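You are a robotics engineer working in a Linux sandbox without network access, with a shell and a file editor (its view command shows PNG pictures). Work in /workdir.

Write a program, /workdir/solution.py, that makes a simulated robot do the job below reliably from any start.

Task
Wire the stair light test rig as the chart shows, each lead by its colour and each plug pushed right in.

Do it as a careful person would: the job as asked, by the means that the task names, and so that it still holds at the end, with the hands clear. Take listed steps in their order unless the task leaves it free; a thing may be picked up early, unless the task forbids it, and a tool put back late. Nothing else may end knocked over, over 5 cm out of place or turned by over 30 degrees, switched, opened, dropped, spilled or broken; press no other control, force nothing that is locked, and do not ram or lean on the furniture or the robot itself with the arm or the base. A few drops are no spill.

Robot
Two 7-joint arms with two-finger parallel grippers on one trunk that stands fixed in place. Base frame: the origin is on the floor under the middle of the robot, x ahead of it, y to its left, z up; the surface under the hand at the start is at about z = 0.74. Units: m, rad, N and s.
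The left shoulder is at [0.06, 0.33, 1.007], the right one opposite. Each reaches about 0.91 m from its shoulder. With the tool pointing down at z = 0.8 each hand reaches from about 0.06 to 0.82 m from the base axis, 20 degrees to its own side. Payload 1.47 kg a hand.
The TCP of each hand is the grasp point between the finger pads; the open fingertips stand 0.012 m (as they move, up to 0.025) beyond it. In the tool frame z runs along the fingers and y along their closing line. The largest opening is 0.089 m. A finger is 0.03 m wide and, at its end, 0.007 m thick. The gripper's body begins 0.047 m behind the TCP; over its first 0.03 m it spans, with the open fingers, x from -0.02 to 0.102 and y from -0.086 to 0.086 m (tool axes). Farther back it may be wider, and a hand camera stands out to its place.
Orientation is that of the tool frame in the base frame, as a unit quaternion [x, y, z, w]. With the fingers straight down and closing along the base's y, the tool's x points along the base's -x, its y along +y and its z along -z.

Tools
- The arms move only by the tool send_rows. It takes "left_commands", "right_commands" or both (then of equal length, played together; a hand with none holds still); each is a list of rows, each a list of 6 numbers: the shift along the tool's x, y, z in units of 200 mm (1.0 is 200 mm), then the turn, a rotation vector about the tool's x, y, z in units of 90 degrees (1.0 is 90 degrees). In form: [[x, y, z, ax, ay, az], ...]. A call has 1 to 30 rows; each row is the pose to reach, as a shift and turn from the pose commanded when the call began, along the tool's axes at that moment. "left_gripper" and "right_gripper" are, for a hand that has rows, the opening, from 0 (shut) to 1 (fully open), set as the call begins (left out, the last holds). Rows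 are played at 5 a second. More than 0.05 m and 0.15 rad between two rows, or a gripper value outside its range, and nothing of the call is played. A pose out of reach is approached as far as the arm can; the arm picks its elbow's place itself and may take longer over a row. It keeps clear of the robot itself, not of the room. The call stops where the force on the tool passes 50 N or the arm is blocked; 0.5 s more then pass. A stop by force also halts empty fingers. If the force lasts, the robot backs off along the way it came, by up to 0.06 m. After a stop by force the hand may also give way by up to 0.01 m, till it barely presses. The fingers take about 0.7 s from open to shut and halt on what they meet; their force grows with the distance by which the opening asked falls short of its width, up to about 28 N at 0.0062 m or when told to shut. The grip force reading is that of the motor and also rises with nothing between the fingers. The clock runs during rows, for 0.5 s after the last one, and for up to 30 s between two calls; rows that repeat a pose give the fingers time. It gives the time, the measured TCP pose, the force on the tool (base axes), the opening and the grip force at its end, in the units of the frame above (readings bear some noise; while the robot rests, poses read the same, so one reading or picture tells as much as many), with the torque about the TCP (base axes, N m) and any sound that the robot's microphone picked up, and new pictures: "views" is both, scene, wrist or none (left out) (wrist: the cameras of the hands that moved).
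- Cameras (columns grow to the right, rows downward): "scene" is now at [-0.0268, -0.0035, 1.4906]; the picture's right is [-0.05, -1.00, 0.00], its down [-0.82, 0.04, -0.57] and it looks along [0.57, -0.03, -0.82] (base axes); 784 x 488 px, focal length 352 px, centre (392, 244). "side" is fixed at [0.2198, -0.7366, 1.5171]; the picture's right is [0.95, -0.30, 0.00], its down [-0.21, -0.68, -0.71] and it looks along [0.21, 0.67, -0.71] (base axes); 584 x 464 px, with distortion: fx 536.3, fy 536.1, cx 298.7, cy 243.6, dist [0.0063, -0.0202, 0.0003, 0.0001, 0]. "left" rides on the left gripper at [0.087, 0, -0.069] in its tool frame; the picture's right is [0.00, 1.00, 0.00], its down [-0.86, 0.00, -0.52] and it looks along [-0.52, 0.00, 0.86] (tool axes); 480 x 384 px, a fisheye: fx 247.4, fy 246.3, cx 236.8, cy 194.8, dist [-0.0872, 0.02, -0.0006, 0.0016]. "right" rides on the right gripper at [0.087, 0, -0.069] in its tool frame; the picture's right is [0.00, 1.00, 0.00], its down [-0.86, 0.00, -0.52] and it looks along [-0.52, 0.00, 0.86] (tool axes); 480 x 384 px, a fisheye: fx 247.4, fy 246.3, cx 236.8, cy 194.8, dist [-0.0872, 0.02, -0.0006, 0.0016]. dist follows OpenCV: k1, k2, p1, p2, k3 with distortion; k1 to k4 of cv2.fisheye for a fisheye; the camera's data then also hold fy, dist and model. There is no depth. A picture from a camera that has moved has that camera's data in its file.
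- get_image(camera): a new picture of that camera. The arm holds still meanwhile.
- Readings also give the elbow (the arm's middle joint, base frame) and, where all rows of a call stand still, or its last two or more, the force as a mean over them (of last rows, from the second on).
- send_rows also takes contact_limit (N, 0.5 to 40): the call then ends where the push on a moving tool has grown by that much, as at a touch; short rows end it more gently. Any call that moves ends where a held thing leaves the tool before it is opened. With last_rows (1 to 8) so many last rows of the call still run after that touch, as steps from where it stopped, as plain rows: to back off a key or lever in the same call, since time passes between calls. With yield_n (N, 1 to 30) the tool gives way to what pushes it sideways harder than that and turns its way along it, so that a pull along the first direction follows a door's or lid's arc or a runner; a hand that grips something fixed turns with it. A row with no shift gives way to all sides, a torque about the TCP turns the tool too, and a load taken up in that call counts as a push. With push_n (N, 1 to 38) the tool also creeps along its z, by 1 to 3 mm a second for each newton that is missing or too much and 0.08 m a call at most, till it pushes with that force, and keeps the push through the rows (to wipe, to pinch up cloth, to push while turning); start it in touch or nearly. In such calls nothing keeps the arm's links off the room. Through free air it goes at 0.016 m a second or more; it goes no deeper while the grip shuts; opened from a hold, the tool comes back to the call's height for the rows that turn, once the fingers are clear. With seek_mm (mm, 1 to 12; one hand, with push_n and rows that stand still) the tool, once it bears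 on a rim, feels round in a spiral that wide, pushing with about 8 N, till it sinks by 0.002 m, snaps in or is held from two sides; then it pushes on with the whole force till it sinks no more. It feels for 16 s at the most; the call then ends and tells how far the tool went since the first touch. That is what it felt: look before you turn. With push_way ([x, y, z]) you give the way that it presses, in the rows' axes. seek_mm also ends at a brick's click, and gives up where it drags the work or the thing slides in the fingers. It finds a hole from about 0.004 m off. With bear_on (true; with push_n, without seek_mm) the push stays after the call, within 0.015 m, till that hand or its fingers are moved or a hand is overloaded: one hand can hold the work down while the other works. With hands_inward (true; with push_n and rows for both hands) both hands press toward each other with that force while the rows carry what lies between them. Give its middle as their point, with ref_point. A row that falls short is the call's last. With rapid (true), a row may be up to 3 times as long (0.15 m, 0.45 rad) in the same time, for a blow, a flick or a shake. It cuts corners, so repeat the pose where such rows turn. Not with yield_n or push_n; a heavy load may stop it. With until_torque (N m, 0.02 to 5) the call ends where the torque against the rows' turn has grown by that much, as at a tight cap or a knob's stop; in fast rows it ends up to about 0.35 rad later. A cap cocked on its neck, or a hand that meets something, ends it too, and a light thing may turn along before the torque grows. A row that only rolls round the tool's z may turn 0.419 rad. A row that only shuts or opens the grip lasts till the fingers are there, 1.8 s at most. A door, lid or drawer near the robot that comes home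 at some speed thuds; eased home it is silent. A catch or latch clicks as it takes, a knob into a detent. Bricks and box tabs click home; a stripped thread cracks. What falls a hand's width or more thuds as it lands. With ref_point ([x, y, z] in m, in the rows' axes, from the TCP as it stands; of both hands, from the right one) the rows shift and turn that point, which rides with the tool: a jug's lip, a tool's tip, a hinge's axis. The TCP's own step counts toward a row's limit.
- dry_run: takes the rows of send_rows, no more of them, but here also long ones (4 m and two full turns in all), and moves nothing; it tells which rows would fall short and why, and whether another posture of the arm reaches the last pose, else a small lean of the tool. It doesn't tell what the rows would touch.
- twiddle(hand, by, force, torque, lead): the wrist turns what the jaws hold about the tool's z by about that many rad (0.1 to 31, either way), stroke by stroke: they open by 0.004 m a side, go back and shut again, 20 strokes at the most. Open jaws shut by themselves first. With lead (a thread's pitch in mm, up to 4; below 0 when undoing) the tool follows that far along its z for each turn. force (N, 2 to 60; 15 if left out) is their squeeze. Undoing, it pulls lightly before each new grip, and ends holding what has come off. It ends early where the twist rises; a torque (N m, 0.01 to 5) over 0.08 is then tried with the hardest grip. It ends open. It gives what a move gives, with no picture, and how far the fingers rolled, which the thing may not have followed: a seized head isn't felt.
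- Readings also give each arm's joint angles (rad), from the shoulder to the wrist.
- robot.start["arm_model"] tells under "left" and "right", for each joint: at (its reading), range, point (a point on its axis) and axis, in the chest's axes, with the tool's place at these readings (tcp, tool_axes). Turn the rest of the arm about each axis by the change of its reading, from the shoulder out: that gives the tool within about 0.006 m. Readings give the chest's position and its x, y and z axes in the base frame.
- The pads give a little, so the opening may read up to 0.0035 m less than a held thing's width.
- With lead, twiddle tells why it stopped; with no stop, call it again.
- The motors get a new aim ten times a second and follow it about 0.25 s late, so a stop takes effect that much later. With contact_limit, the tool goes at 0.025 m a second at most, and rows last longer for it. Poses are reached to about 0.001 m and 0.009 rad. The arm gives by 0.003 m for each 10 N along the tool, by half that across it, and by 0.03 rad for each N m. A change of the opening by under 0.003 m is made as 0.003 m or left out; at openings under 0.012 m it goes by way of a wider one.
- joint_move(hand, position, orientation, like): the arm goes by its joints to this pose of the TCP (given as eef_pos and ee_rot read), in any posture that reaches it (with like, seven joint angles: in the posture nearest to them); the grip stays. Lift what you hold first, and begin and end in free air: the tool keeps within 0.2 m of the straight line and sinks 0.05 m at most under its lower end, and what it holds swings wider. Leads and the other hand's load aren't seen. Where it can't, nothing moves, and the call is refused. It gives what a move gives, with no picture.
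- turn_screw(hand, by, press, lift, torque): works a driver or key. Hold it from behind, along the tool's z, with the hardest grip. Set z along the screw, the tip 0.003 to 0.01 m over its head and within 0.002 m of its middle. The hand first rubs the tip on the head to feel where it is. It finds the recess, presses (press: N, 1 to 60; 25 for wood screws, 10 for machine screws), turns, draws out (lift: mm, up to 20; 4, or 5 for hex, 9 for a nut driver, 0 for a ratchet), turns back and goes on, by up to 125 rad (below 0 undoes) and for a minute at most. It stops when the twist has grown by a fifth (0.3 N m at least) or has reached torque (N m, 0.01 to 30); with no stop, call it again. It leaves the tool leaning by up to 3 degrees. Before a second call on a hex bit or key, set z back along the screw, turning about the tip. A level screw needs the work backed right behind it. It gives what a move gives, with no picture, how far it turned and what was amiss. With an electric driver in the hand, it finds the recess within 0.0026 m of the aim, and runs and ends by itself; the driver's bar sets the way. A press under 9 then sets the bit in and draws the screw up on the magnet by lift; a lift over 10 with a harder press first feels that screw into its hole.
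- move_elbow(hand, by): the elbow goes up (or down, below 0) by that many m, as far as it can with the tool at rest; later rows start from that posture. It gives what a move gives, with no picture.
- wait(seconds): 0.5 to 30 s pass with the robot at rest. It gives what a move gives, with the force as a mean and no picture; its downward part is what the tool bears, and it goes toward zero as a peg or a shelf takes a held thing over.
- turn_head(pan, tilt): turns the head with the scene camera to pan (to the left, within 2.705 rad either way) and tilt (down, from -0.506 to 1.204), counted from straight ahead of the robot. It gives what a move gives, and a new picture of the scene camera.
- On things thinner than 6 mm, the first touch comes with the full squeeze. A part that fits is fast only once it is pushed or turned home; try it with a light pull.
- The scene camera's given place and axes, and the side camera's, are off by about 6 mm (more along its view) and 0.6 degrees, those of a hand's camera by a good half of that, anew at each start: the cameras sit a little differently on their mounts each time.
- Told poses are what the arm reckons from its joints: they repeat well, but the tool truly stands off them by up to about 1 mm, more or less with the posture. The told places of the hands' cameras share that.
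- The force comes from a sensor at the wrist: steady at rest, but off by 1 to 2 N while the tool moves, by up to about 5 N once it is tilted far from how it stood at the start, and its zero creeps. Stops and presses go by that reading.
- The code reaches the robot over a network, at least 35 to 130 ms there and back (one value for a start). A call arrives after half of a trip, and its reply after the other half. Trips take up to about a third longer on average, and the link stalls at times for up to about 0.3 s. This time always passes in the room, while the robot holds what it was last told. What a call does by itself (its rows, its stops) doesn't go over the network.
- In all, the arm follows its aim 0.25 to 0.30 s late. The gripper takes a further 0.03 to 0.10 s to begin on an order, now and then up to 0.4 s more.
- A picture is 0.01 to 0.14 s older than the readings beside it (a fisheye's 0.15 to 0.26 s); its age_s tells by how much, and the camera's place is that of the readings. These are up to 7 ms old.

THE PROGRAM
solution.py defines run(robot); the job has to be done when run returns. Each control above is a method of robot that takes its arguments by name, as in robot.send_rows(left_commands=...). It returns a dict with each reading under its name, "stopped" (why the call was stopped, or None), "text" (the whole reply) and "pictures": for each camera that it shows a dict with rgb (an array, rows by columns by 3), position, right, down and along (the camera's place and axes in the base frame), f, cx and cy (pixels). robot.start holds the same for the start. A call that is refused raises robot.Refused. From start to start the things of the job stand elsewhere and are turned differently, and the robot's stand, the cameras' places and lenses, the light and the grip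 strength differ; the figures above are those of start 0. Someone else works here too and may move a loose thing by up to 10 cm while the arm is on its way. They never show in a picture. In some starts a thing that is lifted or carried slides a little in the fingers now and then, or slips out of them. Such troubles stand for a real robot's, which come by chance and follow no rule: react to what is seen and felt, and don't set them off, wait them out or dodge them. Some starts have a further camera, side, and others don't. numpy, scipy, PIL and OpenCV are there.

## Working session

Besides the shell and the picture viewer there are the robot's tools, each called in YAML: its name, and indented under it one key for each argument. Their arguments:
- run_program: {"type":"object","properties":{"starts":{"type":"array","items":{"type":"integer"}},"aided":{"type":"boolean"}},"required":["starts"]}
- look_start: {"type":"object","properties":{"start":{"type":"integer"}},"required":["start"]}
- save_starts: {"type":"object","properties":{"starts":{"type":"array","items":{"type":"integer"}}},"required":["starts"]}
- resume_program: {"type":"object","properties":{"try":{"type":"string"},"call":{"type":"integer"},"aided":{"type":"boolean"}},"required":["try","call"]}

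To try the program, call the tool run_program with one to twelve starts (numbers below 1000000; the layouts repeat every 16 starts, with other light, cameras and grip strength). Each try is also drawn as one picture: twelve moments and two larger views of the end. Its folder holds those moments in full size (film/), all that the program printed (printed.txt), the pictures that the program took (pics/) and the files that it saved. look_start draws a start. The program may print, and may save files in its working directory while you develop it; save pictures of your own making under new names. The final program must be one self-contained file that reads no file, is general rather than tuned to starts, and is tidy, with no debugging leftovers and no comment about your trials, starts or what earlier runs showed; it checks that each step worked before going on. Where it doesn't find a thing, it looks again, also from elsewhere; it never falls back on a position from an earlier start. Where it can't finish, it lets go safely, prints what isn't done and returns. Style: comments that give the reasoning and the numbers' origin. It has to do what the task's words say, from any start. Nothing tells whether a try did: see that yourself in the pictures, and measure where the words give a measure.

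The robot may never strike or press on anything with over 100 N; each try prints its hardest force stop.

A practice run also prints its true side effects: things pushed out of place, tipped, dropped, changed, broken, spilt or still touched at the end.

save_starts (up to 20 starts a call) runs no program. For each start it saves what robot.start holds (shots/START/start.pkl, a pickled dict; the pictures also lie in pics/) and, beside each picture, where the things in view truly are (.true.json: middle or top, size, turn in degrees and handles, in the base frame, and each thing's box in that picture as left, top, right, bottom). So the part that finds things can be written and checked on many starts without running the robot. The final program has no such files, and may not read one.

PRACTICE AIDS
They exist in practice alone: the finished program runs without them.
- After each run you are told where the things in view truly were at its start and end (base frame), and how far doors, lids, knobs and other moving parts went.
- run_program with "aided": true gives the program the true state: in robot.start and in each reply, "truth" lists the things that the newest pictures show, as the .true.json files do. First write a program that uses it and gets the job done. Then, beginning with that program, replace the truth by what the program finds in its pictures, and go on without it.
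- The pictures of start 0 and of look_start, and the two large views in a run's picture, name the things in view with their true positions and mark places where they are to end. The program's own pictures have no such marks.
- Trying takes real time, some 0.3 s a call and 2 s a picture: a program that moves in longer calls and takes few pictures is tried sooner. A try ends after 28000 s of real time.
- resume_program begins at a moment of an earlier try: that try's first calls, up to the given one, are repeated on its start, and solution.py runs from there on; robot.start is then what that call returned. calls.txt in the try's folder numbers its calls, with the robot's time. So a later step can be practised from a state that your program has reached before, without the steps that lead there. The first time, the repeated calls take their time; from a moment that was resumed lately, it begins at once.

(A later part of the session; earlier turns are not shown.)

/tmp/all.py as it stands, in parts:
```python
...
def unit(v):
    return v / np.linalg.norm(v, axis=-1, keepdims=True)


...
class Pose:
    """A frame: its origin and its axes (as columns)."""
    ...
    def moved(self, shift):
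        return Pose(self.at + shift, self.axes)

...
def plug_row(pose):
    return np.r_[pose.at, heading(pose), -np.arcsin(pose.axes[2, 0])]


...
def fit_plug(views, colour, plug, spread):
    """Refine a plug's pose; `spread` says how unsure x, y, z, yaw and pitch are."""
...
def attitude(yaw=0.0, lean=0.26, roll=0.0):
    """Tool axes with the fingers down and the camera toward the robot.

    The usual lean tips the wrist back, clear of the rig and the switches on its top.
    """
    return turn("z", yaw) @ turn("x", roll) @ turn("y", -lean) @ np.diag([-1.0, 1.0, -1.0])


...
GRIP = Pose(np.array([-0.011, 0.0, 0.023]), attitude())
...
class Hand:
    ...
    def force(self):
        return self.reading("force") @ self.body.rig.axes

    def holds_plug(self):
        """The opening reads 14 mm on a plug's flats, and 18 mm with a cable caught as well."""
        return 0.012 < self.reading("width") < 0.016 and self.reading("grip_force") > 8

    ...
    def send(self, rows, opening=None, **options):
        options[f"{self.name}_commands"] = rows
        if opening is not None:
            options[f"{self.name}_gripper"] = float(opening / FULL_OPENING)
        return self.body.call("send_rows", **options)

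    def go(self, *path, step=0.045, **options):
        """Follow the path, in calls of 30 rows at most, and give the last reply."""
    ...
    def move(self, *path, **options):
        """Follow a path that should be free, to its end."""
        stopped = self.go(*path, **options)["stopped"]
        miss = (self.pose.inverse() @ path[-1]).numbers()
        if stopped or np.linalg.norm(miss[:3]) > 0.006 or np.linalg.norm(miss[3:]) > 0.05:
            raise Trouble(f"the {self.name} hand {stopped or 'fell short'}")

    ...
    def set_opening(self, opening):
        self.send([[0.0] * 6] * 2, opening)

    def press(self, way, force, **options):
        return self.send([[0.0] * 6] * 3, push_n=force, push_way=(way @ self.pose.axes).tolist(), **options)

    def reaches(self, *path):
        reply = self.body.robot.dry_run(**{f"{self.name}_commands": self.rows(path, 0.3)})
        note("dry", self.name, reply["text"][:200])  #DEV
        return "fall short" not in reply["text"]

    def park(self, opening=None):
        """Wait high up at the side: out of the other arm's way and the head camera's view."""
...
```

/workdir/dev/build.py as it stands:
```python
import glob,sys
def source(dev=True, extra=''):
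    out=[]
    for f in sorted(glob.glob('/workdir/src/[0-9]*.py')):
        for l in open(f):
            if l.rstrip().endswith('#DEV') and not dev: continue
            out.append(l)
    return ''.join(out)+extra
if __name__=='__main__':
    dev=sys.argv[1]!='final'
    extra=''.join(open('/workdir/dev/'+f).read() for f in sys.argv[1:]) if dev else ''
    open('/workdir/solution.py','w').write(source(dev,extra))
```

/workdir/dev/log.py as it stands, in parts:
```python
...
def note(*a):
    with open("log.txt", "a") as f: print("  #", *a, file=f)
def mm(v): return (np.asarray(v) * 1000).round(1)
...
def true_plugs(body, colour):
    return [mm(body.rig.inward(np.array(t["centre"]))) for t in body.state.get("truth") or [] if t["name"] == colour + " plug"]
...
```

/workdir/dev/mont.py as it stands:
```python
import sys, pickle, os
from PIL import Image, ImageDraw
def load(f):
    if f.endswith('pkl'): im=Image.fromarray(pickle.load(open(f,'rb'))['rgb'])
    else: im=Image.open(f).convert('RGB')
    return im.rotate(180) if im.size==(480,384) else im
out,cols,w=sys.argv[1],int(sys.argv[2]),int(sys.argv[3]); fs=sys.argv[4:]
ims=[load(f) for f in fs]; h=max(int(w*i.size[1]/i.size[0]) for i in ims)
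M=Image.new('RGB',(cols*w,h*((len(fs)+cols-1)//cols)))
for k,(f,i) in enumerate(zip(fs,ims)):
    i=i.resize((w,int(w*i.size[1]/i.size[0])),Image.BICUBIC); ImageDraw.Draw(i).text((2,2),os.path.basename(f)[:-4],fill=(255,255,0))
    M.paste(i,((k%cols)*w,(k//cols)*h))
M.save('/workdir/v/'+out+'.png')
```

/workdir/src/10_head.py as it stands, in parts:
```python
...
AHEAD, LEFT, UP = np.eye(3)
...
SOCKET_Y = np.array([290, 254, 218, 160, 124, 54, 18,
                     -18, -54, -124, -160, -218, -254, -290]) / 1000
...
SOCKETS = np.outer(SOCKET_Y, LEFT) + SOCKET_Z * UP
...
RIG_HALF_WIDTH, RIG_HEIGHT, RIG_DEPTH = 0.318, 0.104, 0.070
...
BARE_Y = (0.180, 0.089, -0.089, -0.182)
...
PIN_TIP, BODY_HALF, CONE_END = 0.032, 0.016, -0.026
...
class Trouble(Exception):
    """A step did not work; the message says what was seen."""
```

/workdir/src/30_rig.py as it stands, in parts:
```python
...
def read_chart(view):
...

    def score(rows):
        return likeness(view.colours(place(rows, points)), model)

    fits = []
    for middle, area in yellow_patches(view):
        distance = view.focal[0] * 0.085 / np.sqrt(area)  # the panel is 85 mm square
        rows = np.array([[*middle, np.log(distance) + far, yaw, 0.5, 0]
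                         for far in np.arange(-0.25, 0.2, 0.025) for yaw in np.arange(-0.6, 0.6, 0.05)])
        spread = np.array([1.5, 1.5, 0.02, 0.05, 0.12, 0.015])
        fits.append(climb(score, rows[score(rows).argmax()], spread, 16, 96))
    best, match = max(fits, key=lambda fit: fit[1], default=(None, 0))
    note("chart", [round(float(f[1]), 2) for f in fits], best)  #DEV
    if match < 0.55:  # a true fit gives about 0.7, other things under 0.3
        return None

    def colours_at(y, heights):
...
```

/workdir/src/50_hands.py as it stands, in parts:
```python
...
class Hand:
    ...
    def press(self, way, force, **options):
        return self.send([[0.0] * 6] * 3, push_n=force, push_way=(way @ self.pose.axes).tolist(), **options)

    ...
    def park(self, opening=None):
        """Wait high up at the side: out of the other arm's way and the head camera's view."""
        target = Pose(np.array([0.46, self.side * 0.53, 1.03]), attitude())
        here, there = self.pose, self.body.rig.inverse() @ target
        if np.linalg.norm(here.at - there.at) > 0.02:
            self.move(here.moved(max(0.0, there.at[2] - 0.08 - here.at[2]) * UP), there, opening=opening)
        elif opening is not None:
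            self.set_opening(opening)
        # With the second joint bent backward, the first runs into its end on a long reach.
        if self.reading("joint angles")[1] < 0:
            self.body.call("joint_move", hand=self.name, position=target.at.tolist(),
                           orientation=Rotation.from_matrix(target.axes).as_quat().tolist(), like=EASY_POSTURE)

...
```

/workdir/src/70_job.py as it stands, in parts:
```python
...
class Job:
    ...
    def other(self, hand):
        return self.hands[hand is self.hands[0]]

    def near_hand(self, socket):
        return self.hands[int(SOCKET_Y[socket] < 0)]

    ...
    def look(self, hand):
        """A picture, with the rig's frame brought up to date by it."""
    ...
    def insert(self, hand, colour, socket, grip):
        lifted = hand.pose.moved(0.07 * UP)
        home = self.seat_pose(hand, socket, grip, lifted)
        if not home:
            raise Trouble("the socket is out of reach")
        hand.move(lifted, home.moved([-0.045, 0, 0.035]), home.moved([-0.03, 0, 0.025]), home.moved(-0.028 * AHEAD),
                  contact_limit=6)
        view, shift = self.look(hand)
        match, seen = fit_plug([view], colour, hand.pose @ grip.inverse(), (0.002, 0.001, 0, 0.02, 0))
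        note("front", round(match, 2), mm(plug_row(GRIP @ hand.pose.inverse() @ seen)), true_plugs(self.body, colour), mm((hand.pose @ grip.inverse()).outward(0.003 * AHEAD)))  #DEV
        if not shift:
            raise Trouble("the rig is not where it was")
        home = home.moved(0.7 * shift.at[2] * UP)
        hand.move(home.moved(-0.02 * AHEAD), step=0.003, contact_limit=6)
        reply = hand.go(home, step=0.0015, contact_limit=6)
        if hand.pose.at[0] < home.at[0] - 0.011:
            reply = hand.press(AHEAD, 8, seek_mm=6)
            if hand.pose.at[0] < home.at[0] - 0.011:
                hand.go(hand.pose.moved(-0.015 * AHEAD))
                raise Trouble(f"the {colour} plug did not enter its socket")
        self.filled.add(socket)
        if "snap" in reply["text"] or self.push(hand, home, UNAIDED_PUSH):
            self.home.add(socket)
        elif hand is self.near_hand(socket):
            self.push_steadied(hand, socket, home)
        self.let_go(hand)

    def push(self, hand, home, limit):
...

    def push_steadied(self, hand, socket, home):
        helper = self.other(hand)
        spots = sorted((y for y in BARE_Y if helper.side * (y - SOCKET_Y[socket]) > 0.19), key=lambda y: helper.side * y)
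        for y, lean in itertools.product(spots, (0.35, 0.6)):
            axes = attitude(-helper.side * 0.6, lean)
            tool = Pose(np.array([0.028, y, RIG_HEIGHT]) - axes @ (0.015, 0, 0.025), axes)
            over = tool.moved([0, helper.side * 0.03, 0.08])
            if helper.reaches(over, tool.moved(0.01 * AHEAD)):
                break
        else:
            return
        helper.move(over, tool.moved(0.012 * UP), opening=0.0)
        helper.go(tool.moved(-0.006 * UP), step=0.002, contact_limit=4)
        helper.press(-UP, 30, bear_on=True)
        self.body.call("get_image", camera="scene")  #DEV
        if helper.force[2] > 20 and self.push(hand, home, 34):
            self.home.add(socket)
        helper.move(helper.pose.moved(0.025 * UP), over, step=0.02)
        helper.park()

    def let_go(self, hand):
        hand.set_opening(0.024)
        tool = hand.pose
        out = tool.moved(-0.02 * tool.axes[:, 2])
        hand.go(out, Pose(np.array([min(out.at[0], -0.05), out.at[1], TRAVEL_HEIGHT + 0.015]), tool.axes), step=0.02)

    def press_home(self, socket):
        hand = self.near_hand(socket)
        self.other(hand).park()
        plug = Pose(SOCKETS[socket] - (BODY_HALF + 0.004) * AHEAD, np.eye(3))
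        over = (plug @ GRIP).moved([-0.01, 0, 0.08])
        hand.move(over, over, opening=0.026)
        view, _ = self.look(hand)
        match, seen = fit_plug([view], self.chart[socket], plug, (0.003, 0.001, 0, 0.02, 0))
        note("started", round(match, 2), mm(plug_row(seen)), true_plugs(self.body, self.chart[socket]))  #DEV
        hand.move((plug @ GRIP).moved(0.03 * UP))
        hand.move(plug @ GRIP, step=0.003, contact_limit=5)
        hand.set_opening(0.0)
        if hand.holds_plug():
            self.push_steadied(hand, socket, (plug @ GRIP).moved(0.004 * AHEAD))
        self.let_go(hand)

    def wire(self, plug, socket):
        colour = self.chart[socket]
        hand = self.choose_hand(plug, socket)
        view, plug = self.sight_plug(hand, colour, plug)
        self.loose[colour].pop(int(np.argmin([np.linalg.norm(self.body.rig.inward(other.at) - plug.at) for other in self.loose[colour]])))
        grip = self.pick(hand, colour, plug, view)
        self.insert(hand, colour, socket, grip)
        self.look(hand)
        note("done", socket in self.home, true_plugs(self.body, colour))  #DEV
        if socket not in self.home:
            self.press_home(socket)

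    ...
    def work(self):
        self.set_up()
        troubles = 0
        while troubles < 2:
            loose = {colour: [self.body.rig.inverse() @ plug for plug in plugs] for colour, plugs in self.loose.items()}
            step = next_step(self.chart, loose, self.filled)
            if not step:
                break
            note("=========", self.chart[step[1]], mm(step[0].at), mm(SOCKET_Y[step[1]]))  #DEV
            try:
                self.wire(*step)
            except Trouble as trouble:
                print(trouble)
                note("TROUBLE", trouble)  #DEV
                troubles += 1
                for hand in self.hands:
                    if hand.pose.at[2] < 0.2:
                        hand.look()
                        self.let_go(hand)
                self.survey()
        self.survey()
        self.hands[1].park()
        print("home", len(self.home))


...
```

```bash
cd /workdir/runs; cat > ../dev/L <<'E'
#!/bin/bash
# compact log view: L run from to
sed -n "$2,$3p" /workdir/runs/$1/log.txt | grep -v "get_image" | grep -v "every row is in reach" | grep -v "# stock" | sed -E 's/ w=[0-9]+ / /; s/ T=\[[^]]*\]//; s/array|np.float64//g; s/; the commanded pose is now the measured one//; s/ \(the readings are from after the stop\)//; s/ \(1 is at the shoulder\)//; s/ +/ /g; s/, / /g; s/ g=[0-9.]+//; s/.contact_limit.: /cl/' | cut -c1-${4:-260}
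E
chmod +x ../dev/L; ../dev/L 006_start0 1 40 | tail -7; ../dev/L 006_start13 1 '/TROUBLE/'
```

```text
c8 t=20.3 set_up<_set_up L n=5 at=[-119.5 199.7 199.3] r=[0.002 0.214 -0.001] F=[-0.1 0.3 -0.1] w=89.0 q=[-1.2 0.4 1.8 2.2 -0.4 1.1 -2.3] 
c10 t=22.9 set_up<_set_up R n=9 at=[-100.1 -169.2 111.8] r=[0.032 0.113 -0.499] F=[0.1 0.0 0.0] w=89.0 q=[-1.5 0.4 1.7 2.4 -0.8 0.8 -1.9] 
c12 t=24.6 set_up<_set_up R n=5 at=[-120.2 -199.9 199.3] r=[-0.002 0.204 -0.002] F=[0.2 0.1 -0.1] w=89.0 q=[-1.7 0.8 2. 2.3 -0.7 1.2 -2.4] 
 # calibrated [7 9 7 9] 14 [-9.7 5.3 -0.7 -0.7 -1.1 3.4 5.3 -2.6 0.5 0. 3.1 -0. -0.3 2.4 3.3 0.6] 0.26
c14 t=28.4 park<set_up L n=11 at=[-104.2 610.4 283.5] r=[0.001 0.003 -0.005] F=[-0.1 -0.1 0.3] w=89.0 q=[-2.1 1. 2.1 2.1 -0.9 1.4 -2.9] 
c15 t=30.8 set_up<_set_up R n=8 at=[40.9 -0.6 360.1] r=[0.002 -0.436 -0.002] F=[0.6 -0.2 0.3] w=89.0 q=[-1.1 0.1 1.7 1.9 -0.7 0.7 -2.2] 
 # chart [0.42] [320.7195 189.9365 0.0366 -0.1956 0.526 -0.0338]
c1 t=2.2 park<set_up L n=8 at=[459.8 530.1 1030.3] r=[-0.003 -0.001 -0.004] F=[0.1 0.1 0.3] w=88.9 q=[1.1 -1.2 -1.1 2.1 -1. 1.5 -2.9] 
c2 t=6.7 park<set_up joint_move L n=0 at=[459.6 530.1 1030.2] r=[-0.004 -0.001 0.001] F=[-0.2 0.2 0.0] w=88.9 q=[-2.1 1. 2.1 2.1 -0.9 1.4 -2.9] {'hand': 'left' 'position': [0.46 0.53 1.03] 'orientation': [0.0 0.9915618937147881 0.0 0.12963414261969486] 'like':
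c3 t=9.5 park<set_up R n=11 at=[459.6 -529.8 1030.2] r=[0.005 -0.001 0.005] F=[-0.2 0.7 0.5] w=88.9 q=[1. -0.9 -1.1 2.2 -0.8 1.3 -3. ] 
c4 t=14.3 park<set_up joint_move R n=0 at=[459.6 -530.1 1030. ] r=[-0.002 -0.001 0.002] F=[-0.4 0.0 0.1] w=88.9 q=[-2.1 1. 2.1 2.1 -0.9 1.4 -2.9] {'hand': 'right' 'position': [0.46 -0.53 1.03] 'orientation': [0.0 0.9915618937147881 0.0 0.12963414261969486] 'li
 # find_rig [0.26 0.79]
c6 t=16.9 set_up<_set_up L n=9 at=[-100.5 169.9 110.6] r=[-0.024 0.107 0.499] F=[-0.1 0.0 0.2] w=88.9 q=[-1.2 0.5 1.5 2.3 -0.8 0.9 -1.9] 
c8 t=18.6 set_up<_set_up L n=5 at=[-120.2 200.9 200.1] r=[-0.01 0.212 -0.001] F=[0.1 0.0 0.0] w=88.9 q=[-1.5 0.7 1.8 2.2 -0.7 1.2 -2.5] 
c10 t=21.9 set_up<_set_up R n=12 at=[-98.2 -170. 111.5] r=[0.032 0.109 -0.507] F=[-0.3 0.2 0.3] w=88.9 q=[-0.5 0.5 1.1 2.1 -0.7 0.9 -1.6] 
c12 t=23.5 set_up<_set_up R n=5 at=[-119.4 -200.2 200. ] r=[-0. 0.21 0.005] F=[-0.1 0.1 0.0] w=88.9 q=[-0.9 0.4 1.6 2. -0.5 1.1 -2.3] 
 # calibrated [7 9 7 8] 14 [-3.5 -9.7 -0.3 7.6 1.1 0.7 -3.1 -2.2 1.9 -5.1 4.3 3.1 7.2 -3. 4.6 0.5] 0.23
c14 t=27.8 park<set_up R n=11 at=[-148.7 -607.4 283.2] r=[-0.004 0.005 0.001] F=[-0.2 -0.2 0.0] w=88.9 q=[-2.1 1. 2.1 2.1 -0.9 1.4 -2.9] 
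c15 t=30.2 set_up<_set_up L n=8 at=[39.1 -1.7 359.6] r=[0.006 -0.44 -0. ] F=[-0.1 0.2 -0.1] w=88.9 q=[-0.7 0.4 1.3 1.7 -1. 0.9 -2.1] 
 # chart [0.71] [342.6885 165.5798 -0.4308 0.2922 0.4282 -0.0142]
 # inks [0.25 0.17 0.19 0.2 0.19 0.07 0.04 0.06 0.11 0.08 0.02 0.09 0.15 0.05] 0.0
 # ========= orange [-75. 238.4 7. ] -54.0
c17 t=36.4 park<choose_hand L n=13 at=[-146. 452.3 280.3] r=[-0.003 -0.005 -0.009] F=[0.1 -0.2 -0.3] w=88.9 q=[-2.1 1. 2.1 2.1 -0.9 1.4 -2.9] 
 # dry right right hand would fall short: row 3 4 5 (row 3: the arm is stretched; short by 0.051 m and 0.0 rad; no clear posture reaches the last pose from here; it does with the tool turned by [0.506 0.0 0.14
c18 t=38.8 sight_plug<wire L n=8 at=[-85.5 238.1 114.9] r=[-0.002 0.005 -0.003] F=[0.1 0.3 -0.1] w=0.0 q=[-1.5 0.8 1.6 2.4 -1.2 0.9 -2.3] 
 # rig_shift 14 14 [ 0.1 0.7 0.5 -0.4] 0.1
 # found [(0.82 ([-74.5 238.4 7.  -6.3 -0. ])) (0.8 ([-74.6 194.3 7.  -12.4 0. ]))] []
 # way in 2.7755575615628914e-17 []
c20 t=40.1 pick<wire L n=2 at=[-86. 239.1 86.1] r=[0.001 -0.001 -0.006] F=[-0.2 0.4 -0.4] w=0.0 q=[-1.5 0.8 1.5 2.4 -1.3 0.8 -2.3] 
c21 t=42.9 pick<wire L n=11 at=[-84.4 238.8 45.9] r=[0.001 -0.001 -0.004] F=[0.2 0.1 -0.1] w=0.0 q=[-1.4 0.8 1.4 2.4 -1.4 0.8 -2.2] {cl5} 
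c22 t=43.9 pick<wire L n=2 at=[-85.8 238.6 46.2] r=[0.001 -0.001 -0.004] F=[0.1 0.4 -0.2] w=28.1 q=[-1.4 0.8 1.4 2.4 -1.4 0.8 -2.2] {cl5} 
 # stereo 0.84 [-73.1 238.4 5.2 -5.5 41.9]
c24 t=45.9 pick<wire L n=6 at=[-85.5 238.6 30.6] r=[-0. -0.001 -0.013] F=[0.1 0.3 0.0] w=28.1 q=[-1.3 0.8 1.3 2.4 -1.4 0.7 -2.2] {cl8} 
c25 t=47.3 set_opening<pick L n=2 at=[-85.5 238.7 30.4] r=[-0.001 -0.001 -0.011] F=[0.2 0.3 0.1] w=14.1 q=[-1.3 0.8 1.3 2.4 -1.4 0.7 -2.2] 
 # shut 0.84 [-2.9 -0. 0. -4.4 0. ] []
c27 t=64.3 insert<wire L n=11 at=[-54.6 -53.8 64.8] r=[-0.001 0.001 0.003] F=[0.1 0.4 -0.1] w=14.1 q=[-0.4 0.9 1.2 1.9 -1.2 1. -1.8] {cl6} 
 # rig_shift 19 19 [-0.1 0.1 -0.3 -0.9] 0.07
 # front 0.79 [-3.3 0.3 -0. -6.3 0. ] [] [-40.5 -53.9 41.8]
c29 t=65.7 insert<wire L n=3 at=[-47. -54.7 64.6] r=[0.001 0.001 -0.006] F=[0.1 0.3 -0.4] w=14.1 q=[-0.4 0.9 1.2 1.9 -1.2 1. -1.8] {cl6} 
c30 t=68.2 insert<wire L n=14 at=[-37.2 -53.9 65.1] r=[0.001 0.001 -0.006] F=[0.6 0.2 -0.4] w=14.1 q=[-0.4 0.9 1.1 1.8 -1.2 1. -1.8] {cl6} stopped in row 10 (left hand): the force on the tool changed by as much as was asked; the commanded pose now lies on the 
c31 t=69.0 push<insert L n=1 at=[-37.1 -54.2 65.2] r=[-0. 0.003 0.002] F=[-3.7 0.9 1.0] w=14.1 q=[-0.4 0.9 1.1 1.8 -1.2 1. -1.8] 
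c32 t=69.8 push<insert L n=1 at=[-36.8 -54.4 65.2] r=[0.003 0.003 0.007] F=[-7.3 3.7 3.7] w=14.1 q=[-0.4 0.9 1.1 1.8 -1.2 1. -1.8] 
c33 t=70.6 push<insert L n=1 at=[-36.8 -54.3 65.1] r=[0.001 0.003 0.005] F=[-2.6 0.7 0.4] w=14.1 q=[-0.4 0.9 1.1 1.8 -1.2 1. -1.8] 
c34 t=71.8 set_opening<let_go L n=2 at=[-35.7 -54. 64.9] r=[0.001 0.003 0.005] F=[-0.1 0.4 0.0] w=23.6 q=[-0.4 0.9 1.1 1.8 -1.2 1. -1.8] 
c35 t=73.4 let_go<insert L n=5 at=[-50.7 -53.1 129. ] r=[-0. 0.001 0.002] F=[0.2 0.5 -0.3] w=23.6 q=[-0.4 0.8 1.3 1.9 -1.1 1.1 -1.9] 
 # rig_shift 22 22 [ 1.1 0.9 -1.2 0.9] 0.07
 # done False []
c37 t=77.2 park<press_home L n=14 at=[-148.7 449.4 282.9] r=[-0.004 -0.001 -0.001] F=[0.1 0.3 -0.3] w=23.6 q=[-2. 1.2 2.1 2.1 -1. 1.5 -2.8] 
c38 t=80.6 press_home<wire R n=14 at=[-41.8 -53.7 144.9] r=[-0.003 0.001 0.003] F=[0.0 0.2 0.1] w=25.8 q=[-0.2 0.7 1.1 1.7 -1. 1. -1.9] 
 # rig_shift 21 21 [-0.1 -1.1 0.5 0.3] 0.18
 # started 0.86 [-26.2 -53.5 42. -18.3 -0. ] []
c40 t=82.6 press_home<wire R n=2 at=[-31.1 -55.6 96.4] r=[-0. -0.003 0.001] F=[-0.1 0.0 0.0] w=25.8 q=[-0.1 0.8 1. 1.7 -1.1 1. -1.9] 
c41 t=85.4 press_home<wire R n=11 at=[-31. -54.3 64.6] r=[0.007 -0.001 -0.01 ] F=[-0.1 0.1 0.4] w=25.8 q=[-0.1 0.9 1. 1.7 -1.1 0.9 -1.8] {cl5} 
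c42 t=86.6 set_opening<press_home R n=2 at=[-31. -54.2 64.6] r=[0.006 -0.003 -0. ] F=[0.4 0.6 0.4] w=14.1 q=[-0.1 0.9 1. 1.7 -1.1 0.9 -1.9] 
c43 t=89.1 push_steadied<press_home L n=9 at=[33.2 176.8 144.8] r=[-0.024 -0.091 -0.6 ] F=[0.2 0.5 -0.1] w=0.0 q=[-1.1 1.2 1.6 1.9 -1.3 1.1 -2.9] 
c44 t=91.5 push_steadied<press_home L n=10 at=[32.3 177.6 133.4] r=[-0.026 -0.091 -0.6 ] F=[-0.2 0.4 0.6] w=0.0 q=[-1.1 1.2 1.6 1.9 -1.3 1.1 -2.9] {cl4} stopped in row 9 (left hand): the force on the tool changed by as much as was asked; the commanded pose now
c45 t=92.7 press<push_steadied L n=3 at=[32.5 177.6 133.4] r=[-0.028 -0.089 -0.598] F=[-9.4 6.8 25.7] w=0.0 q=[-1.1 1.2 1.6 1.9 -1.3 1.1 -2.9] {'push_n': 30 'bear_on': True} 
c47 t=93.6 push<push_steadied R n=1 at=[-30.9 -54.1 64.8] r=[0.004 0.001 -0.002] F=[-2.2 -1.3 0.1] w=14.1 q=[-0.1 0.9 1. 1.7 -1.1 0.9 -1.9] 
c48 t=94.4 push<push_steadied R n=1 at=[-29.6 -54. 64.6] r=[0.006 0.003 -0. ] F=[-4.4 -1.8 0.7] w=14.1 q=[-0.1 0.9 1. 1.7 -1.1 0.9 -1.9] 
c49 t=95.2 push<push_steadied R n=1 at=[-28.5 -54. 64.9] r=[0.006 0.003 -0. ] F=[-4.5 -1.8 0.8] w=14.1 q=[-0.1 0.9 0.9 1.7 -1.1 0.9 -1.9] 
c50 t=96.0 push<push_steadied R n=1 at=[-25.7 -53.9 65. ] r=[0.006 0.003 -0. ] F=[-4.8 -1.7 0.5] w=14.1 q=[-0.1 0.9 0.9 1.7 -1.1 0.9 -1.9] 
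c51 t=96.8 push<push_steadied R n=1 at=[-24.9 -53.8 65. ] r=[0.006 0.005 -0. ] F=[-7.5 -3.3 2.2] w=14.1 q=[-0.1 0.9 0.9 1.7 -1.1 0.9 -1.9] 
c52 t=97.6 push<push_steadied R n=1 at=[-24.3 -53.9 65. ] r=[0.004 0.009 -0. ] F=[-9.3 -3.4 2.7] w=14.1 q=[-0.1 0.9 0.9 1.7 -1.1 0.9 -1.9] 
c53 t=98.4 push<push_steadied R n=1 at=[-23.8 -53.6 64.9] r=[0.002 0.009 -0.001] F=[-11.6 -4.5 3.5] w=14.1 q=[-0.1 0.9 0.9 1.7 -1.1 0.9 -1.9] 
c54 t=99.2 push<push_steadied R n=1 at=[-22.8 -53.7 65.2] r=[0. 0.011 -0.001] F=[-13.6 -5.6 4.3] w=14.1 q=[-0.1 0.9 0.9 1.6 -1.1 1. -1.9] 
c55 t=100.0 push<push_steadied R n=1 at=[-22.9 -53.9 65.1] r=[0.006 0.007 -0. ] F=[-6.5 -3.0 2.2] w=14.1 q=[-0.1 0.9 0.9 1.7 -1.1 0.9 -1.9] 
c56 t=101.8 push_steadied<press_home L n=6 at=[33. 205.8 193.8] r=[-0.03 -0.087 -0.599] F=[0.1 0.1 -0.1] w=0.0 q=[-1.2 1.2 1.7 1.9 -1.2 1.2 -3. ] 
 # TROUBLE the left hand fell short
```

```bash
cd /workdir/runs && for s in 11 6; do ../dev/L 006_start$s 1 '$' 200 | grep -B4 TROUBLE; done; ../dev/L 006_start6 1 '$' 130 | grep -E "====|snap|# done"; python3 ../dev/mont.py a 3 520 006_start0/k016* $(ls 006_start11/k*insert* | head -1) $(ls 006_start13/pics/*_scene.png | sed -n 3p)
```

```text
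 # dry left left hand would fall short: row 3 (row 3: the arm is stretched; short by 0.044 m and 0.07 rad; no clear posture reaches the last pose from here; it does with the tool turned by [-0.367 -0.
 # dry left left hand would fall short: row 3 (row 3: the arm is stretched; short by 0.012 m and 0.017 rad; no clear posture reaches the last pose from here; it does with the tool turned by [-0.367 -0
c57 t=131.1 insert<wire L n=14 at=[-56.6 -243.7 61.3] r=[-0.501 -0.003 -0.002] F=[0.4 0.6 0.4] w=13.9 q=[0. 1.4 1.3 1.1 -1.4 0.8 -1.9] {cl6} 
 # front 0.75 [ -2.9 -0.1 -0. -31.8 17.4] [] [ -42.5 -254.8 41.2]
 # TROUBLE the rig is not where it was
--
c100 t=195.3 push<push_steadied R n=1 at=[-23. -252.2 65.3] r=[-0.005 0.025 0.009] F=[-15.9 -2.4 -2.5] w=13.9 q=[-0.5 0.9 1. 1.6 -1.1 0.9 -2.3] 
c101 t=196.1 push<push_steadied R n=1 at=[-22.9 -252.2 65.3] r=[-0.007 0.027 0.009] F=[-22.2 -4.0 -0.3] w=13.9 q=[-0.5 0.9 1. 1.6 -1.1 0.9 -2.3] 
c102 t=196.9 push<push_steadied R n=1 at=[-23. -252.4 65. ] r=[-0.003 0.019 0.009] F=[-3.1 0.8 -7.3] w=13.9 q=[-0.5 0.9 1. 1.6 -1.1 0.9 -2.3] 
c103 t=199.5 push_steadied<insert L n=6 at=[32.4 114.5 187.9] r=[-0.029 -0.081 -0.603] F=[0.1 0.6 0.5] w=0.0 q=[-0.6 1.2 1.5 1.3 -1.2 1.2 -3.1] 
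 # TROUBLE the left hand fell short
c62 t=120.9 push_steadied<insert L n=16 at=[32.7 86.8 146.2] r=[-0.025 -0.089 -0.594] F=[0.0 0.5 0.0] w=0.0 q=[0.1 1.2 1.1 0.8 -1.1 1.2 -2.9] 
c63 t=123.2 push_steadied<insert L n=10 at=[31.1 85.3 134.1] r=[-0.025 -0.085 -0.606] F=[-0.9 -0.2 -0.2] w=0.0 q=[0.1 1.2 1.1 0.8 -1.1 1.1 -2.9] {cl4} stopped in row 9 (left hand): the force on the to
c64 t=124.4 press<push_steadied L n=3 at=[31.1 85.4 134.1] r=[-0.031 -0.091 -0.605] F=[-10.4 4.9 19.2] w=0.0 q=[0.1 1.2 1.1 0.8 -1.1 1.1 -2.9] {'push_n': 30 'bear_on': True} 
c66 t=126.2 push_steadied<insert L n=6 at=[32.8 115.4 191.3] r=[-0.029 -0.083 -0.607] F=[-0.6 -0.3 -0.7] w=0.0 q=[0. 1.1 1.1 0.8 -1. 1.2 -3. ] 
 # TROUBLE the left hand fell short
--
c113 t=198.7 push<push_steadied L n=1 at=[-28.9 289. 65.4] r=[0.006 0.023 -0.004] F=[-21.6 4.0 6.3] w=14.0 q=[-0.4 0.9 0.9 1.6 -1. 0.9 -2.3] 
c114 t=199.5 push<push_steadied L n=1 at=[-26. 288.8 65.3] r=[0.006 0.023 -0.004] F=[-16.7 3.1 3.5] w=14.0 q=[-0.4 0.9 0.9 1.6 -1. 0.9 -2.3] heard: snap
c115 t=200.3 push<push_steadied L n=1 at=[-25.8 288.9 65. ] r=[0.001 0.013 -0.005] F=[-3.9 0.0 -0.7] w=14.0 q=[-0.4 0.9 0.9 1.6 -1. 0.9 -2.3] 
c116 t=202.1 push_steadied<insert R n=6 at=[32.9 62.8 187.9] r=[0.02 -0.083 0.598] F=[0.2 -0.5 -0.1] w=0.0 q=[-0.2 1. 1.1 1.1 -0.9 1.1 -3. ] 
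 # TROUBLE the right hand fell short
 # ========= orange [-74.6 238.3 7. ] -54.0
 # done True []
 # ========= orange [-75.5 193.6 7. ] -254.0
 # ========= red [-74.6 130.6 7. ] 290.0
```

View /workdir/v/a.png

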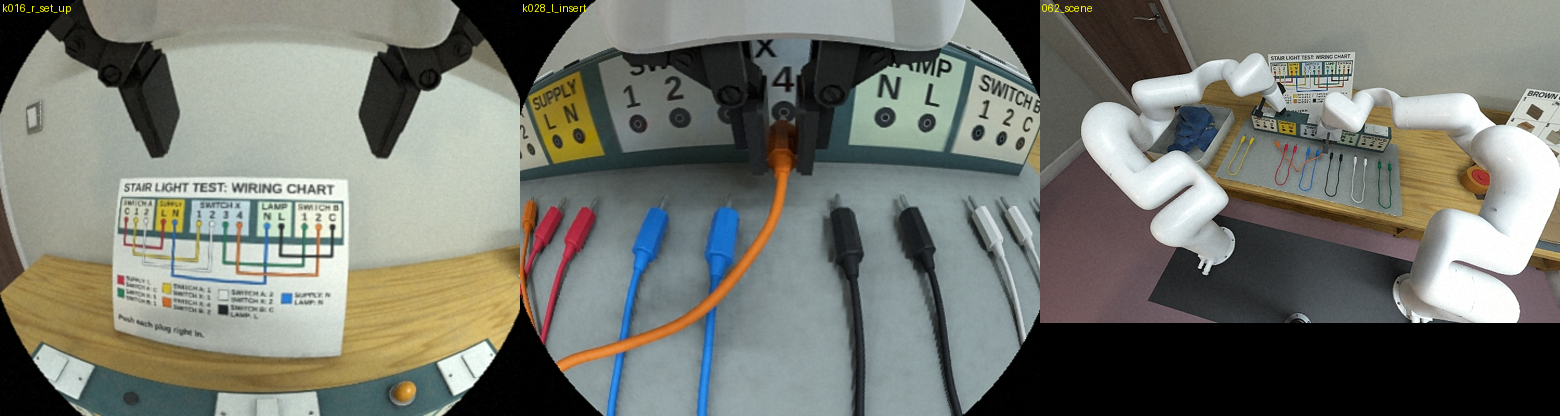

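```bash
cd /workdir/runs && ../dev/L 006_start11 '/^c7[4-9]/' '/^c101/' 170 | sed -E 's/ q=\[[^]]*\]//' | head -36; ../dev/L 006_start6 '/^c5[2-9]/' '/^c62/' 100 | head -12; python3 ../dev/mont.py a 3 520 $(ls 006_start11/k*.pkl | awk -F/k '$2+0>=58 && $2+0<100' | grep -v survey)
```

```text
c74 t=157.4 pick<wire R n=11 at=[-57. -256.1 44.8] r=[0.001 0.001 -0.718] F=[-0.5 -0.2 0.3] w=0.0 {cl5} 
c75 t=159.2 pick<wire R n=2 at=[-57. -256.2 46.2] r=[0.001 0.001 -0.718] F=[-0.5 -0.1 -0.3] w=28.1 {cl5} 
 # stereo 0.82 [ -48.5 -263.7 8.4 -683.4 183.8]
c77 t=161.1 pick<wire R n=6 at=[-55.3 -256.6 33.4] r=[0.007 -0.005 -0.711] F=[0.1 -0.5 5.4] w=28.1 {cl8} 
c78 t=162.5 set_opening<pick R n=2 at=[-55.8 -255.9 32.6] r=[0.004 -0.003 -0.71 ] F=[1.3 0.3 5.1] w=13.9 
 # shut 0.53 [ 1.2 -0.7 0. -14.2 -0.1] []
c80 t=169.1 insert<wire R n=10 at=[-55.6 -254.8 62.3] r=[0.001 0.001 -0.003] F=[-0.5 -0.5 -0.2] w=13.9 {cl6} 
 # rig_shift 8 8 [ 0.1 -1.3 0.7 -4.5] 0.09
 # front 0.64 [ -5.6 -0.2 -0. -36.8 -0. ] [] [ -40.6 -253.7 39.3]
c82 t=170.5 insert<wire R n=3 at=[-47.1 -253.7 65.5] r=[0.001 0.001 0.001] F=[-0.6 -0.6 -0.7] w=13.9 {cl6} 
c83 t=172.8 insert<wire R n=14 at=[-40.4 -253.1 65.1] r=[-0.002 0.001 0.003] F=[-1.1 -0.2 -0.5] w=13.9 {cl6} stopped in row 8 (right han
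c84 t=178.0 press<insert R n=3 at=[-34.5 -252.8 69.2] r=[-0.001 0.005 0.009] F=[-1.3 0.5 -0.2] w=13.9 {'push_n': 8 'seek_mm': 6} stopped
c85 t=178.8 push<insert R n=1 at=[-34.4 -252.8 69.2] r=[-0.003 0.007 0.009] F=[-6.4 -1.0 1.5] w=13.9 
c86 t=179.6 push<insert R n=1 at=[-34.4 -252.8 69.2] r=[-0.003 0.005 0.009] F=[-0.9 0.4 -0.6] w=13.9 
c87 t=183.6 push_steadied<insert L n=13 at=[31.8 88.1 144.7] r=[-0.028 -0.083 -0.594] F=[0.1 0.3 0.7] w=0.0 
c88 t=185.9 push_steadied<insert L n=10 at=[32.6 86.3 134. ] r=[-0.025 -0.087 -0.6 ] F=[0.1 0.4 1.3] w=0.0 {cl4} stopped in row 9 (left
c89 t=187.1 press<push_steadied L n=3 at=[32.4 86.4 134. ] r=[-0.029 -0.093 -0.601] F=[-7.8 4.9 23.1] w=0.0 {'push_n': 30 'bear_on': Tr
c91 t=188.0 push<push_steadied R n=1 at=[-34.5 -252.6 69.3] r=[-0.002 0.009 0.007] F=[-3.5 -0.4 -0.3] w=13.9 
c92 t=188.8 push<push_steadied R n=1 at=[-34.3 -252.6 69.3] r=[-0.003 0.011 0.009] F=[-9.4 -1.4 1.0] w=13.9 
c93 t=189.6 push<push_steadied R n=1 at=[-34.2 -252.6 69.3] r=[-0.003 0.011 0.009] F=[-12.2 -2.3 1.7] w=13.9 
c94 t=190.4 push<push_steadied R n=1 at=[-34. -252.3 69.3] r=[-0.005 0.017 0.009] F=[-17.2 -3.2 3.5] w=13.9 
c95 t=191.3 push<push_steadied R n=1 at=[-33.6 -252.3 69.2] r=[-0.005 0.023 0.009] F=[-21.5 -3.8 5.0] w=13.9 
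c96 t=192.1 push<push_steadied R n=1 at=[-33.2 -251.9 68.9] r=[-0.008 0.029 0.006] F=[-25.5 -5.4 5.8] w=13.9 
c97 t=192.9 push<push_steadied R n=1 at=[-29.7 -252.2 66.5] r=[-0.004 0.025 0.007] F=[-20.2 -3.6 1.5] w=13.9 
c98 t=193.7 push<push_steadied R n=1 at=[-29.5 -252.2 66.5] r=[-0.006 0.029 0.007] F=[-24.8 -4.9 2.0] w=13.9 
c99 t=194.5 push<push_steadied R n=1 at=[-29.2 -252.1 66.5] r=[-0.008 0.034 0.006] F=[-27.1 -5.3 3.0] w=13.9 
c100 t=195.3 push<push_steadied R n=1 at=[-23. -252.2 65.3] r=[-0.005 0.025 0.009] F=[-15.9 -2.4 -2.5] w=13.9 
c101 t=196.1 push<push_steadied R n=1 at=[-22.9 -252.2 65.3] r=[-0.007 0.027 0.009] F=[-22.2 -4.0 -0.3] w=13.9 
c52 t=108.2 insert<wire R n=2 at=[-47. -253.6 64.6] r=[0.004 0.001 0. ] F=[0.3 -0.2 0.0] w=14.0 q=[-
c53 t=110.9 insert<wire R n=14 at=[-36.4 -253.1 65.4] r=[0.006 0.003 0.004] F=[0.6 1.9 -1.1] w=14.0 
c54 t=111.7 push<insert R n=1 at=[-36.3 -253. 65.6] r=[0.006 0.009 0.004] F=[-4.7 1.8 -0.2] w=14.0 q
c55 t=112.4 push<insert R n=1 at=[-34.8 -253.2 65.5] r=[0.008 0.011 0.004] F=[-4.6 1.5 -0.1] w=14.0 
c56 t=113.2 push<insert R n=1 at=[-32.8 -252.8 65.5] r=[0.004 0.009 0. ] F=[-5.0 1.9 -0.3] w=14.0 q=
c57 t=114.0 push<insert R n=1 at=[-31.1 -253.2 65.3] r=[0.004 0.009 0. ] F=[-5.7 1.9 0.2] w=14.0 q=[
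c58 t=114.8 push<insert R n=1 at=[-30.7 -253.2 65.5] r=[0.004 0.009 0. ] F=[-8.5 1.8 0.8] w=14.0 q=[
c59 t=115.5 push<insert R n=1 at=[-29.8 -253.3 65.4] r=[0.004 0.013 0. ] F=[-13.0 1.9 2.4] w=14.0 q=
c60 t=116.3 push<insert R n=1 at=[-28.9 -253. 65.5] r=[0.002 0.016 -0.002] F=[-16.8 0.5 3.6] w=14.0 
c61 t=117.1 push<insert R n=1 at=[-29.1 -253.1 65. ] r=[0.004 0.005 0. ] F=[-2.0 2.2 -0.7] w=14.0 q=
c62 t=120.9 push_steadied<insert L n=16 at=[32.7 86.8 146.2] r=[-0.025 -0.089 -0.594] F=[0.0 0.5 0.0
```

View /workdir/v/a.png

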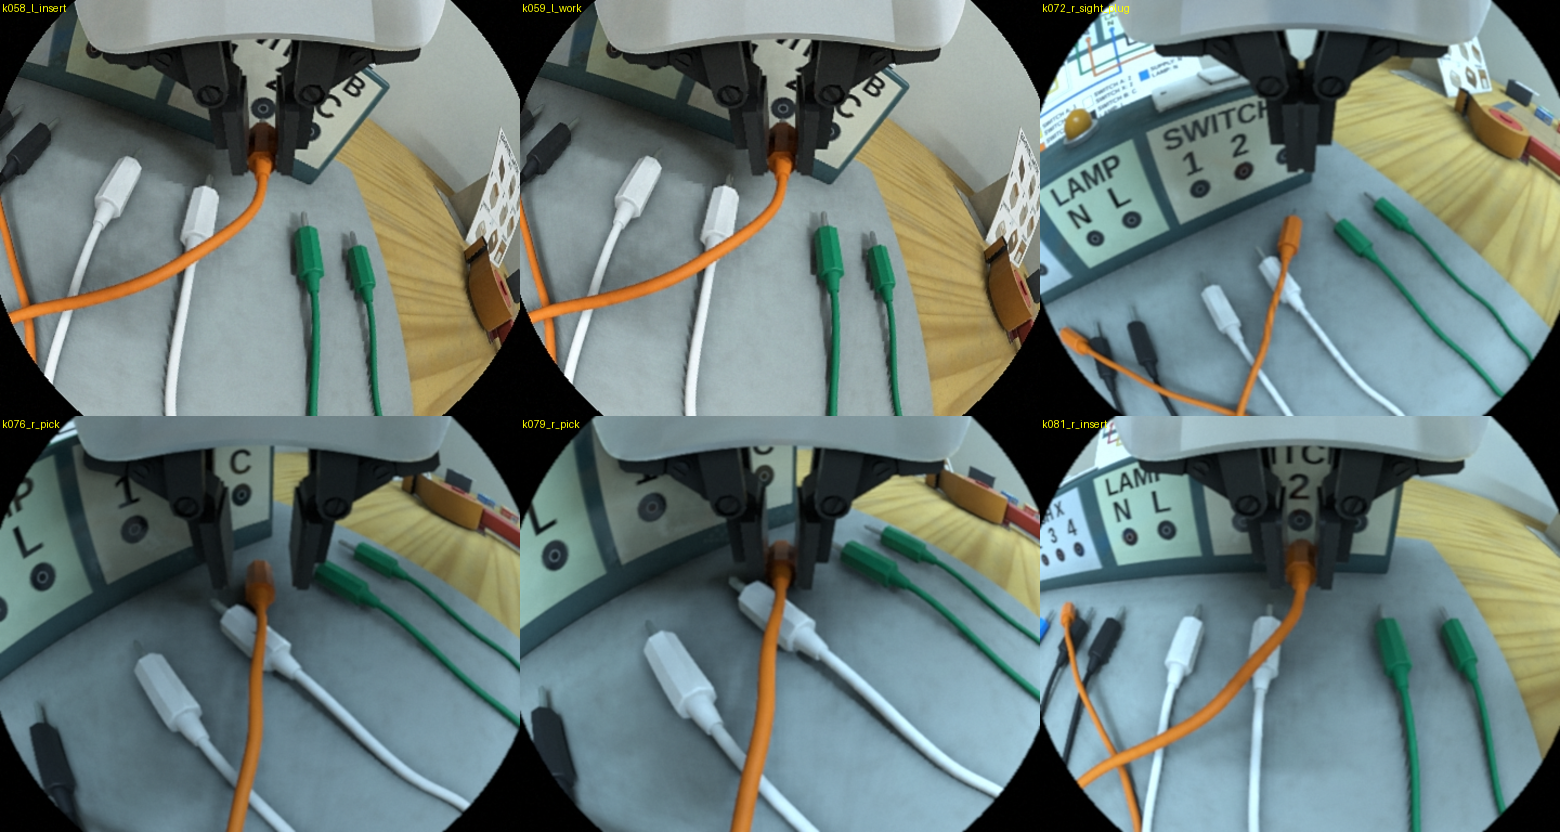

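```bash
cd /workdir && cat > dev/ed.py <<'E'
def sub(f,a,b,n=1):
    p='/workdir/src/'+[x for x in __import__('os').listdir('/workdir/src') if x.startswith(str(f))][0]
    s=open(p).read(); assert s.count(a)>=1,(f,a); assert n!=1 or s.count(a)==1,('many',a)
    open(p,'w').write(s.replace(a,b))
def between(f,a,b,new):
    p='/workdir/src/'+[x for x in __import__('os').listdir('/workdir/src') if x.startswith(str(f))][0]
    s=open(p).read(); i=s.index(a); j=s.index(b,i+1) if b else len(s)
    open(p,'w').write(s[:i]+new+s[j:])
E
cd dev && python3 - <<'E'
from ed import *
sub(30,"np.arange(-0.25, 0.2, 0.025)","np.arange(-0.8, 0.2, 0.025)")
sub(50,"self.side * 0.53, 1.03]), attitude())","self.side * 0.53, 1.03]), attitude(self.side * 0.4))")
sub(50,"np.array([0.46,","np.array([0.50,")
between(70,"    def push_steadied","    def let_go",'''    def steady(self, helper, socket):
        """Bear down on a bare place of the rig's top, as near the socket as leaves room for both hands."""
        spots = sorted((y for y in BARE_Y if helper.side * (y - SOCKET_Y[socket]) > 0.19), key=lambda y: helper.side * y)
        for y, lean in itertools.product(spots, (0.35, 0.55, 0.7)):
            axes = attitude(-helper.side * 0.35, lean)
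            tool = Pose(np.array([0.028, y, RIG_HEIGHT]) - axes @ (0.015, 0, 0.025), axes)
            if helper.reaches(tool.moved(0.08 * UP), tool.moved(0.01 * AHEAD)):
                helper.move(tool.moved(0.08 * UP), tool.moved(0.012 * UP), opening=0.0)
                if not helper.go(tool.moved(-0.008 * UP), step=0.002, contact_limit=4)["stopped"]:
                    return False
                helper.press(unit(np.array([-0.4, 0.15 * helper.side, -1])), 32, bear_on=True)
                return helper.force[2] > 15
        return False

''')
sub(50,"self.send([[0.0] * 6] * 3, push_n","self.send([[0.0] * 6] * 8, push_n")
between(70,"    def press_home","    def wire",'''    def press_home(self, socket):
        hand = self.near_hand(socket)
        helper = self.other(hand)
        helper.park()
        plug = Pose(SOCKETS[socket] - (BODY_HALF + 0.004) * AHEAD, np.eye(3))
        over = (plug @ GRIP).moved([-0.01, 0, 0.08])
        hand.move(over, over, opening=0.026)
        view, _ = self.look(hand)
        match, seen = fit_plug([view], self.chart[socket], plug, (0.003, 0.001, 0, 0.02, 0))
        note("started", round(match, 2), mm(plug_row(seen)), true_plugs(self.body, self.chart[socket]))  #DEV
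        plug.at[0] = np.clip(seen.at[0], -BODY_HALF - 0.011, -BODY_HALF - 0.003)
        hand.move((plug @ GRIP).moved(0.03 * UP))
        hand.move((plug @ GRIP).moved(-0.005 * UP), step=0.003, contact_limit=5)
        hand.set_opening(0.0)
        if hand.holds_plug():
            if self.steady(helper, socket) and self.push(hand, GRIP.moved(-BODY_HALF * AHEAD), 34):
                self.home.add(socket)
            helper.park()
        self.let_go(hand)

''')
between(70,'''        if "snap" in reply["text"] or''',"        self.let_go(hand)",'''        if "snap" in reply["text"] or self.push(hand, home, 19 - 17 * abs(SOCKET_Y[socket])):
            self.home.add(socket)
''')
sub(70,'''        if not shift:
            raise Trouble("the rig is not where it was")
''','''        if not shift:  # a rolled gripper may hide the face
            front = hand.pose
            aside = Pose(front.at + (-0.04, hand.side * 0.06, 0.035), attitude())
            hand.go(front.moved(0.03 * UP), aside, contact_limit=6)
            view, shift = self.look(hand)
            if not shift:
                raise Trouble("the rig is not where it was")
            hand.move(front.moved(0.03 * UP), front, contact_limit=6)
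''')
sub(70,"while troubles < 2","while troubles < 4")
E
python3 build.py log.py
```

```text
(no output)
```

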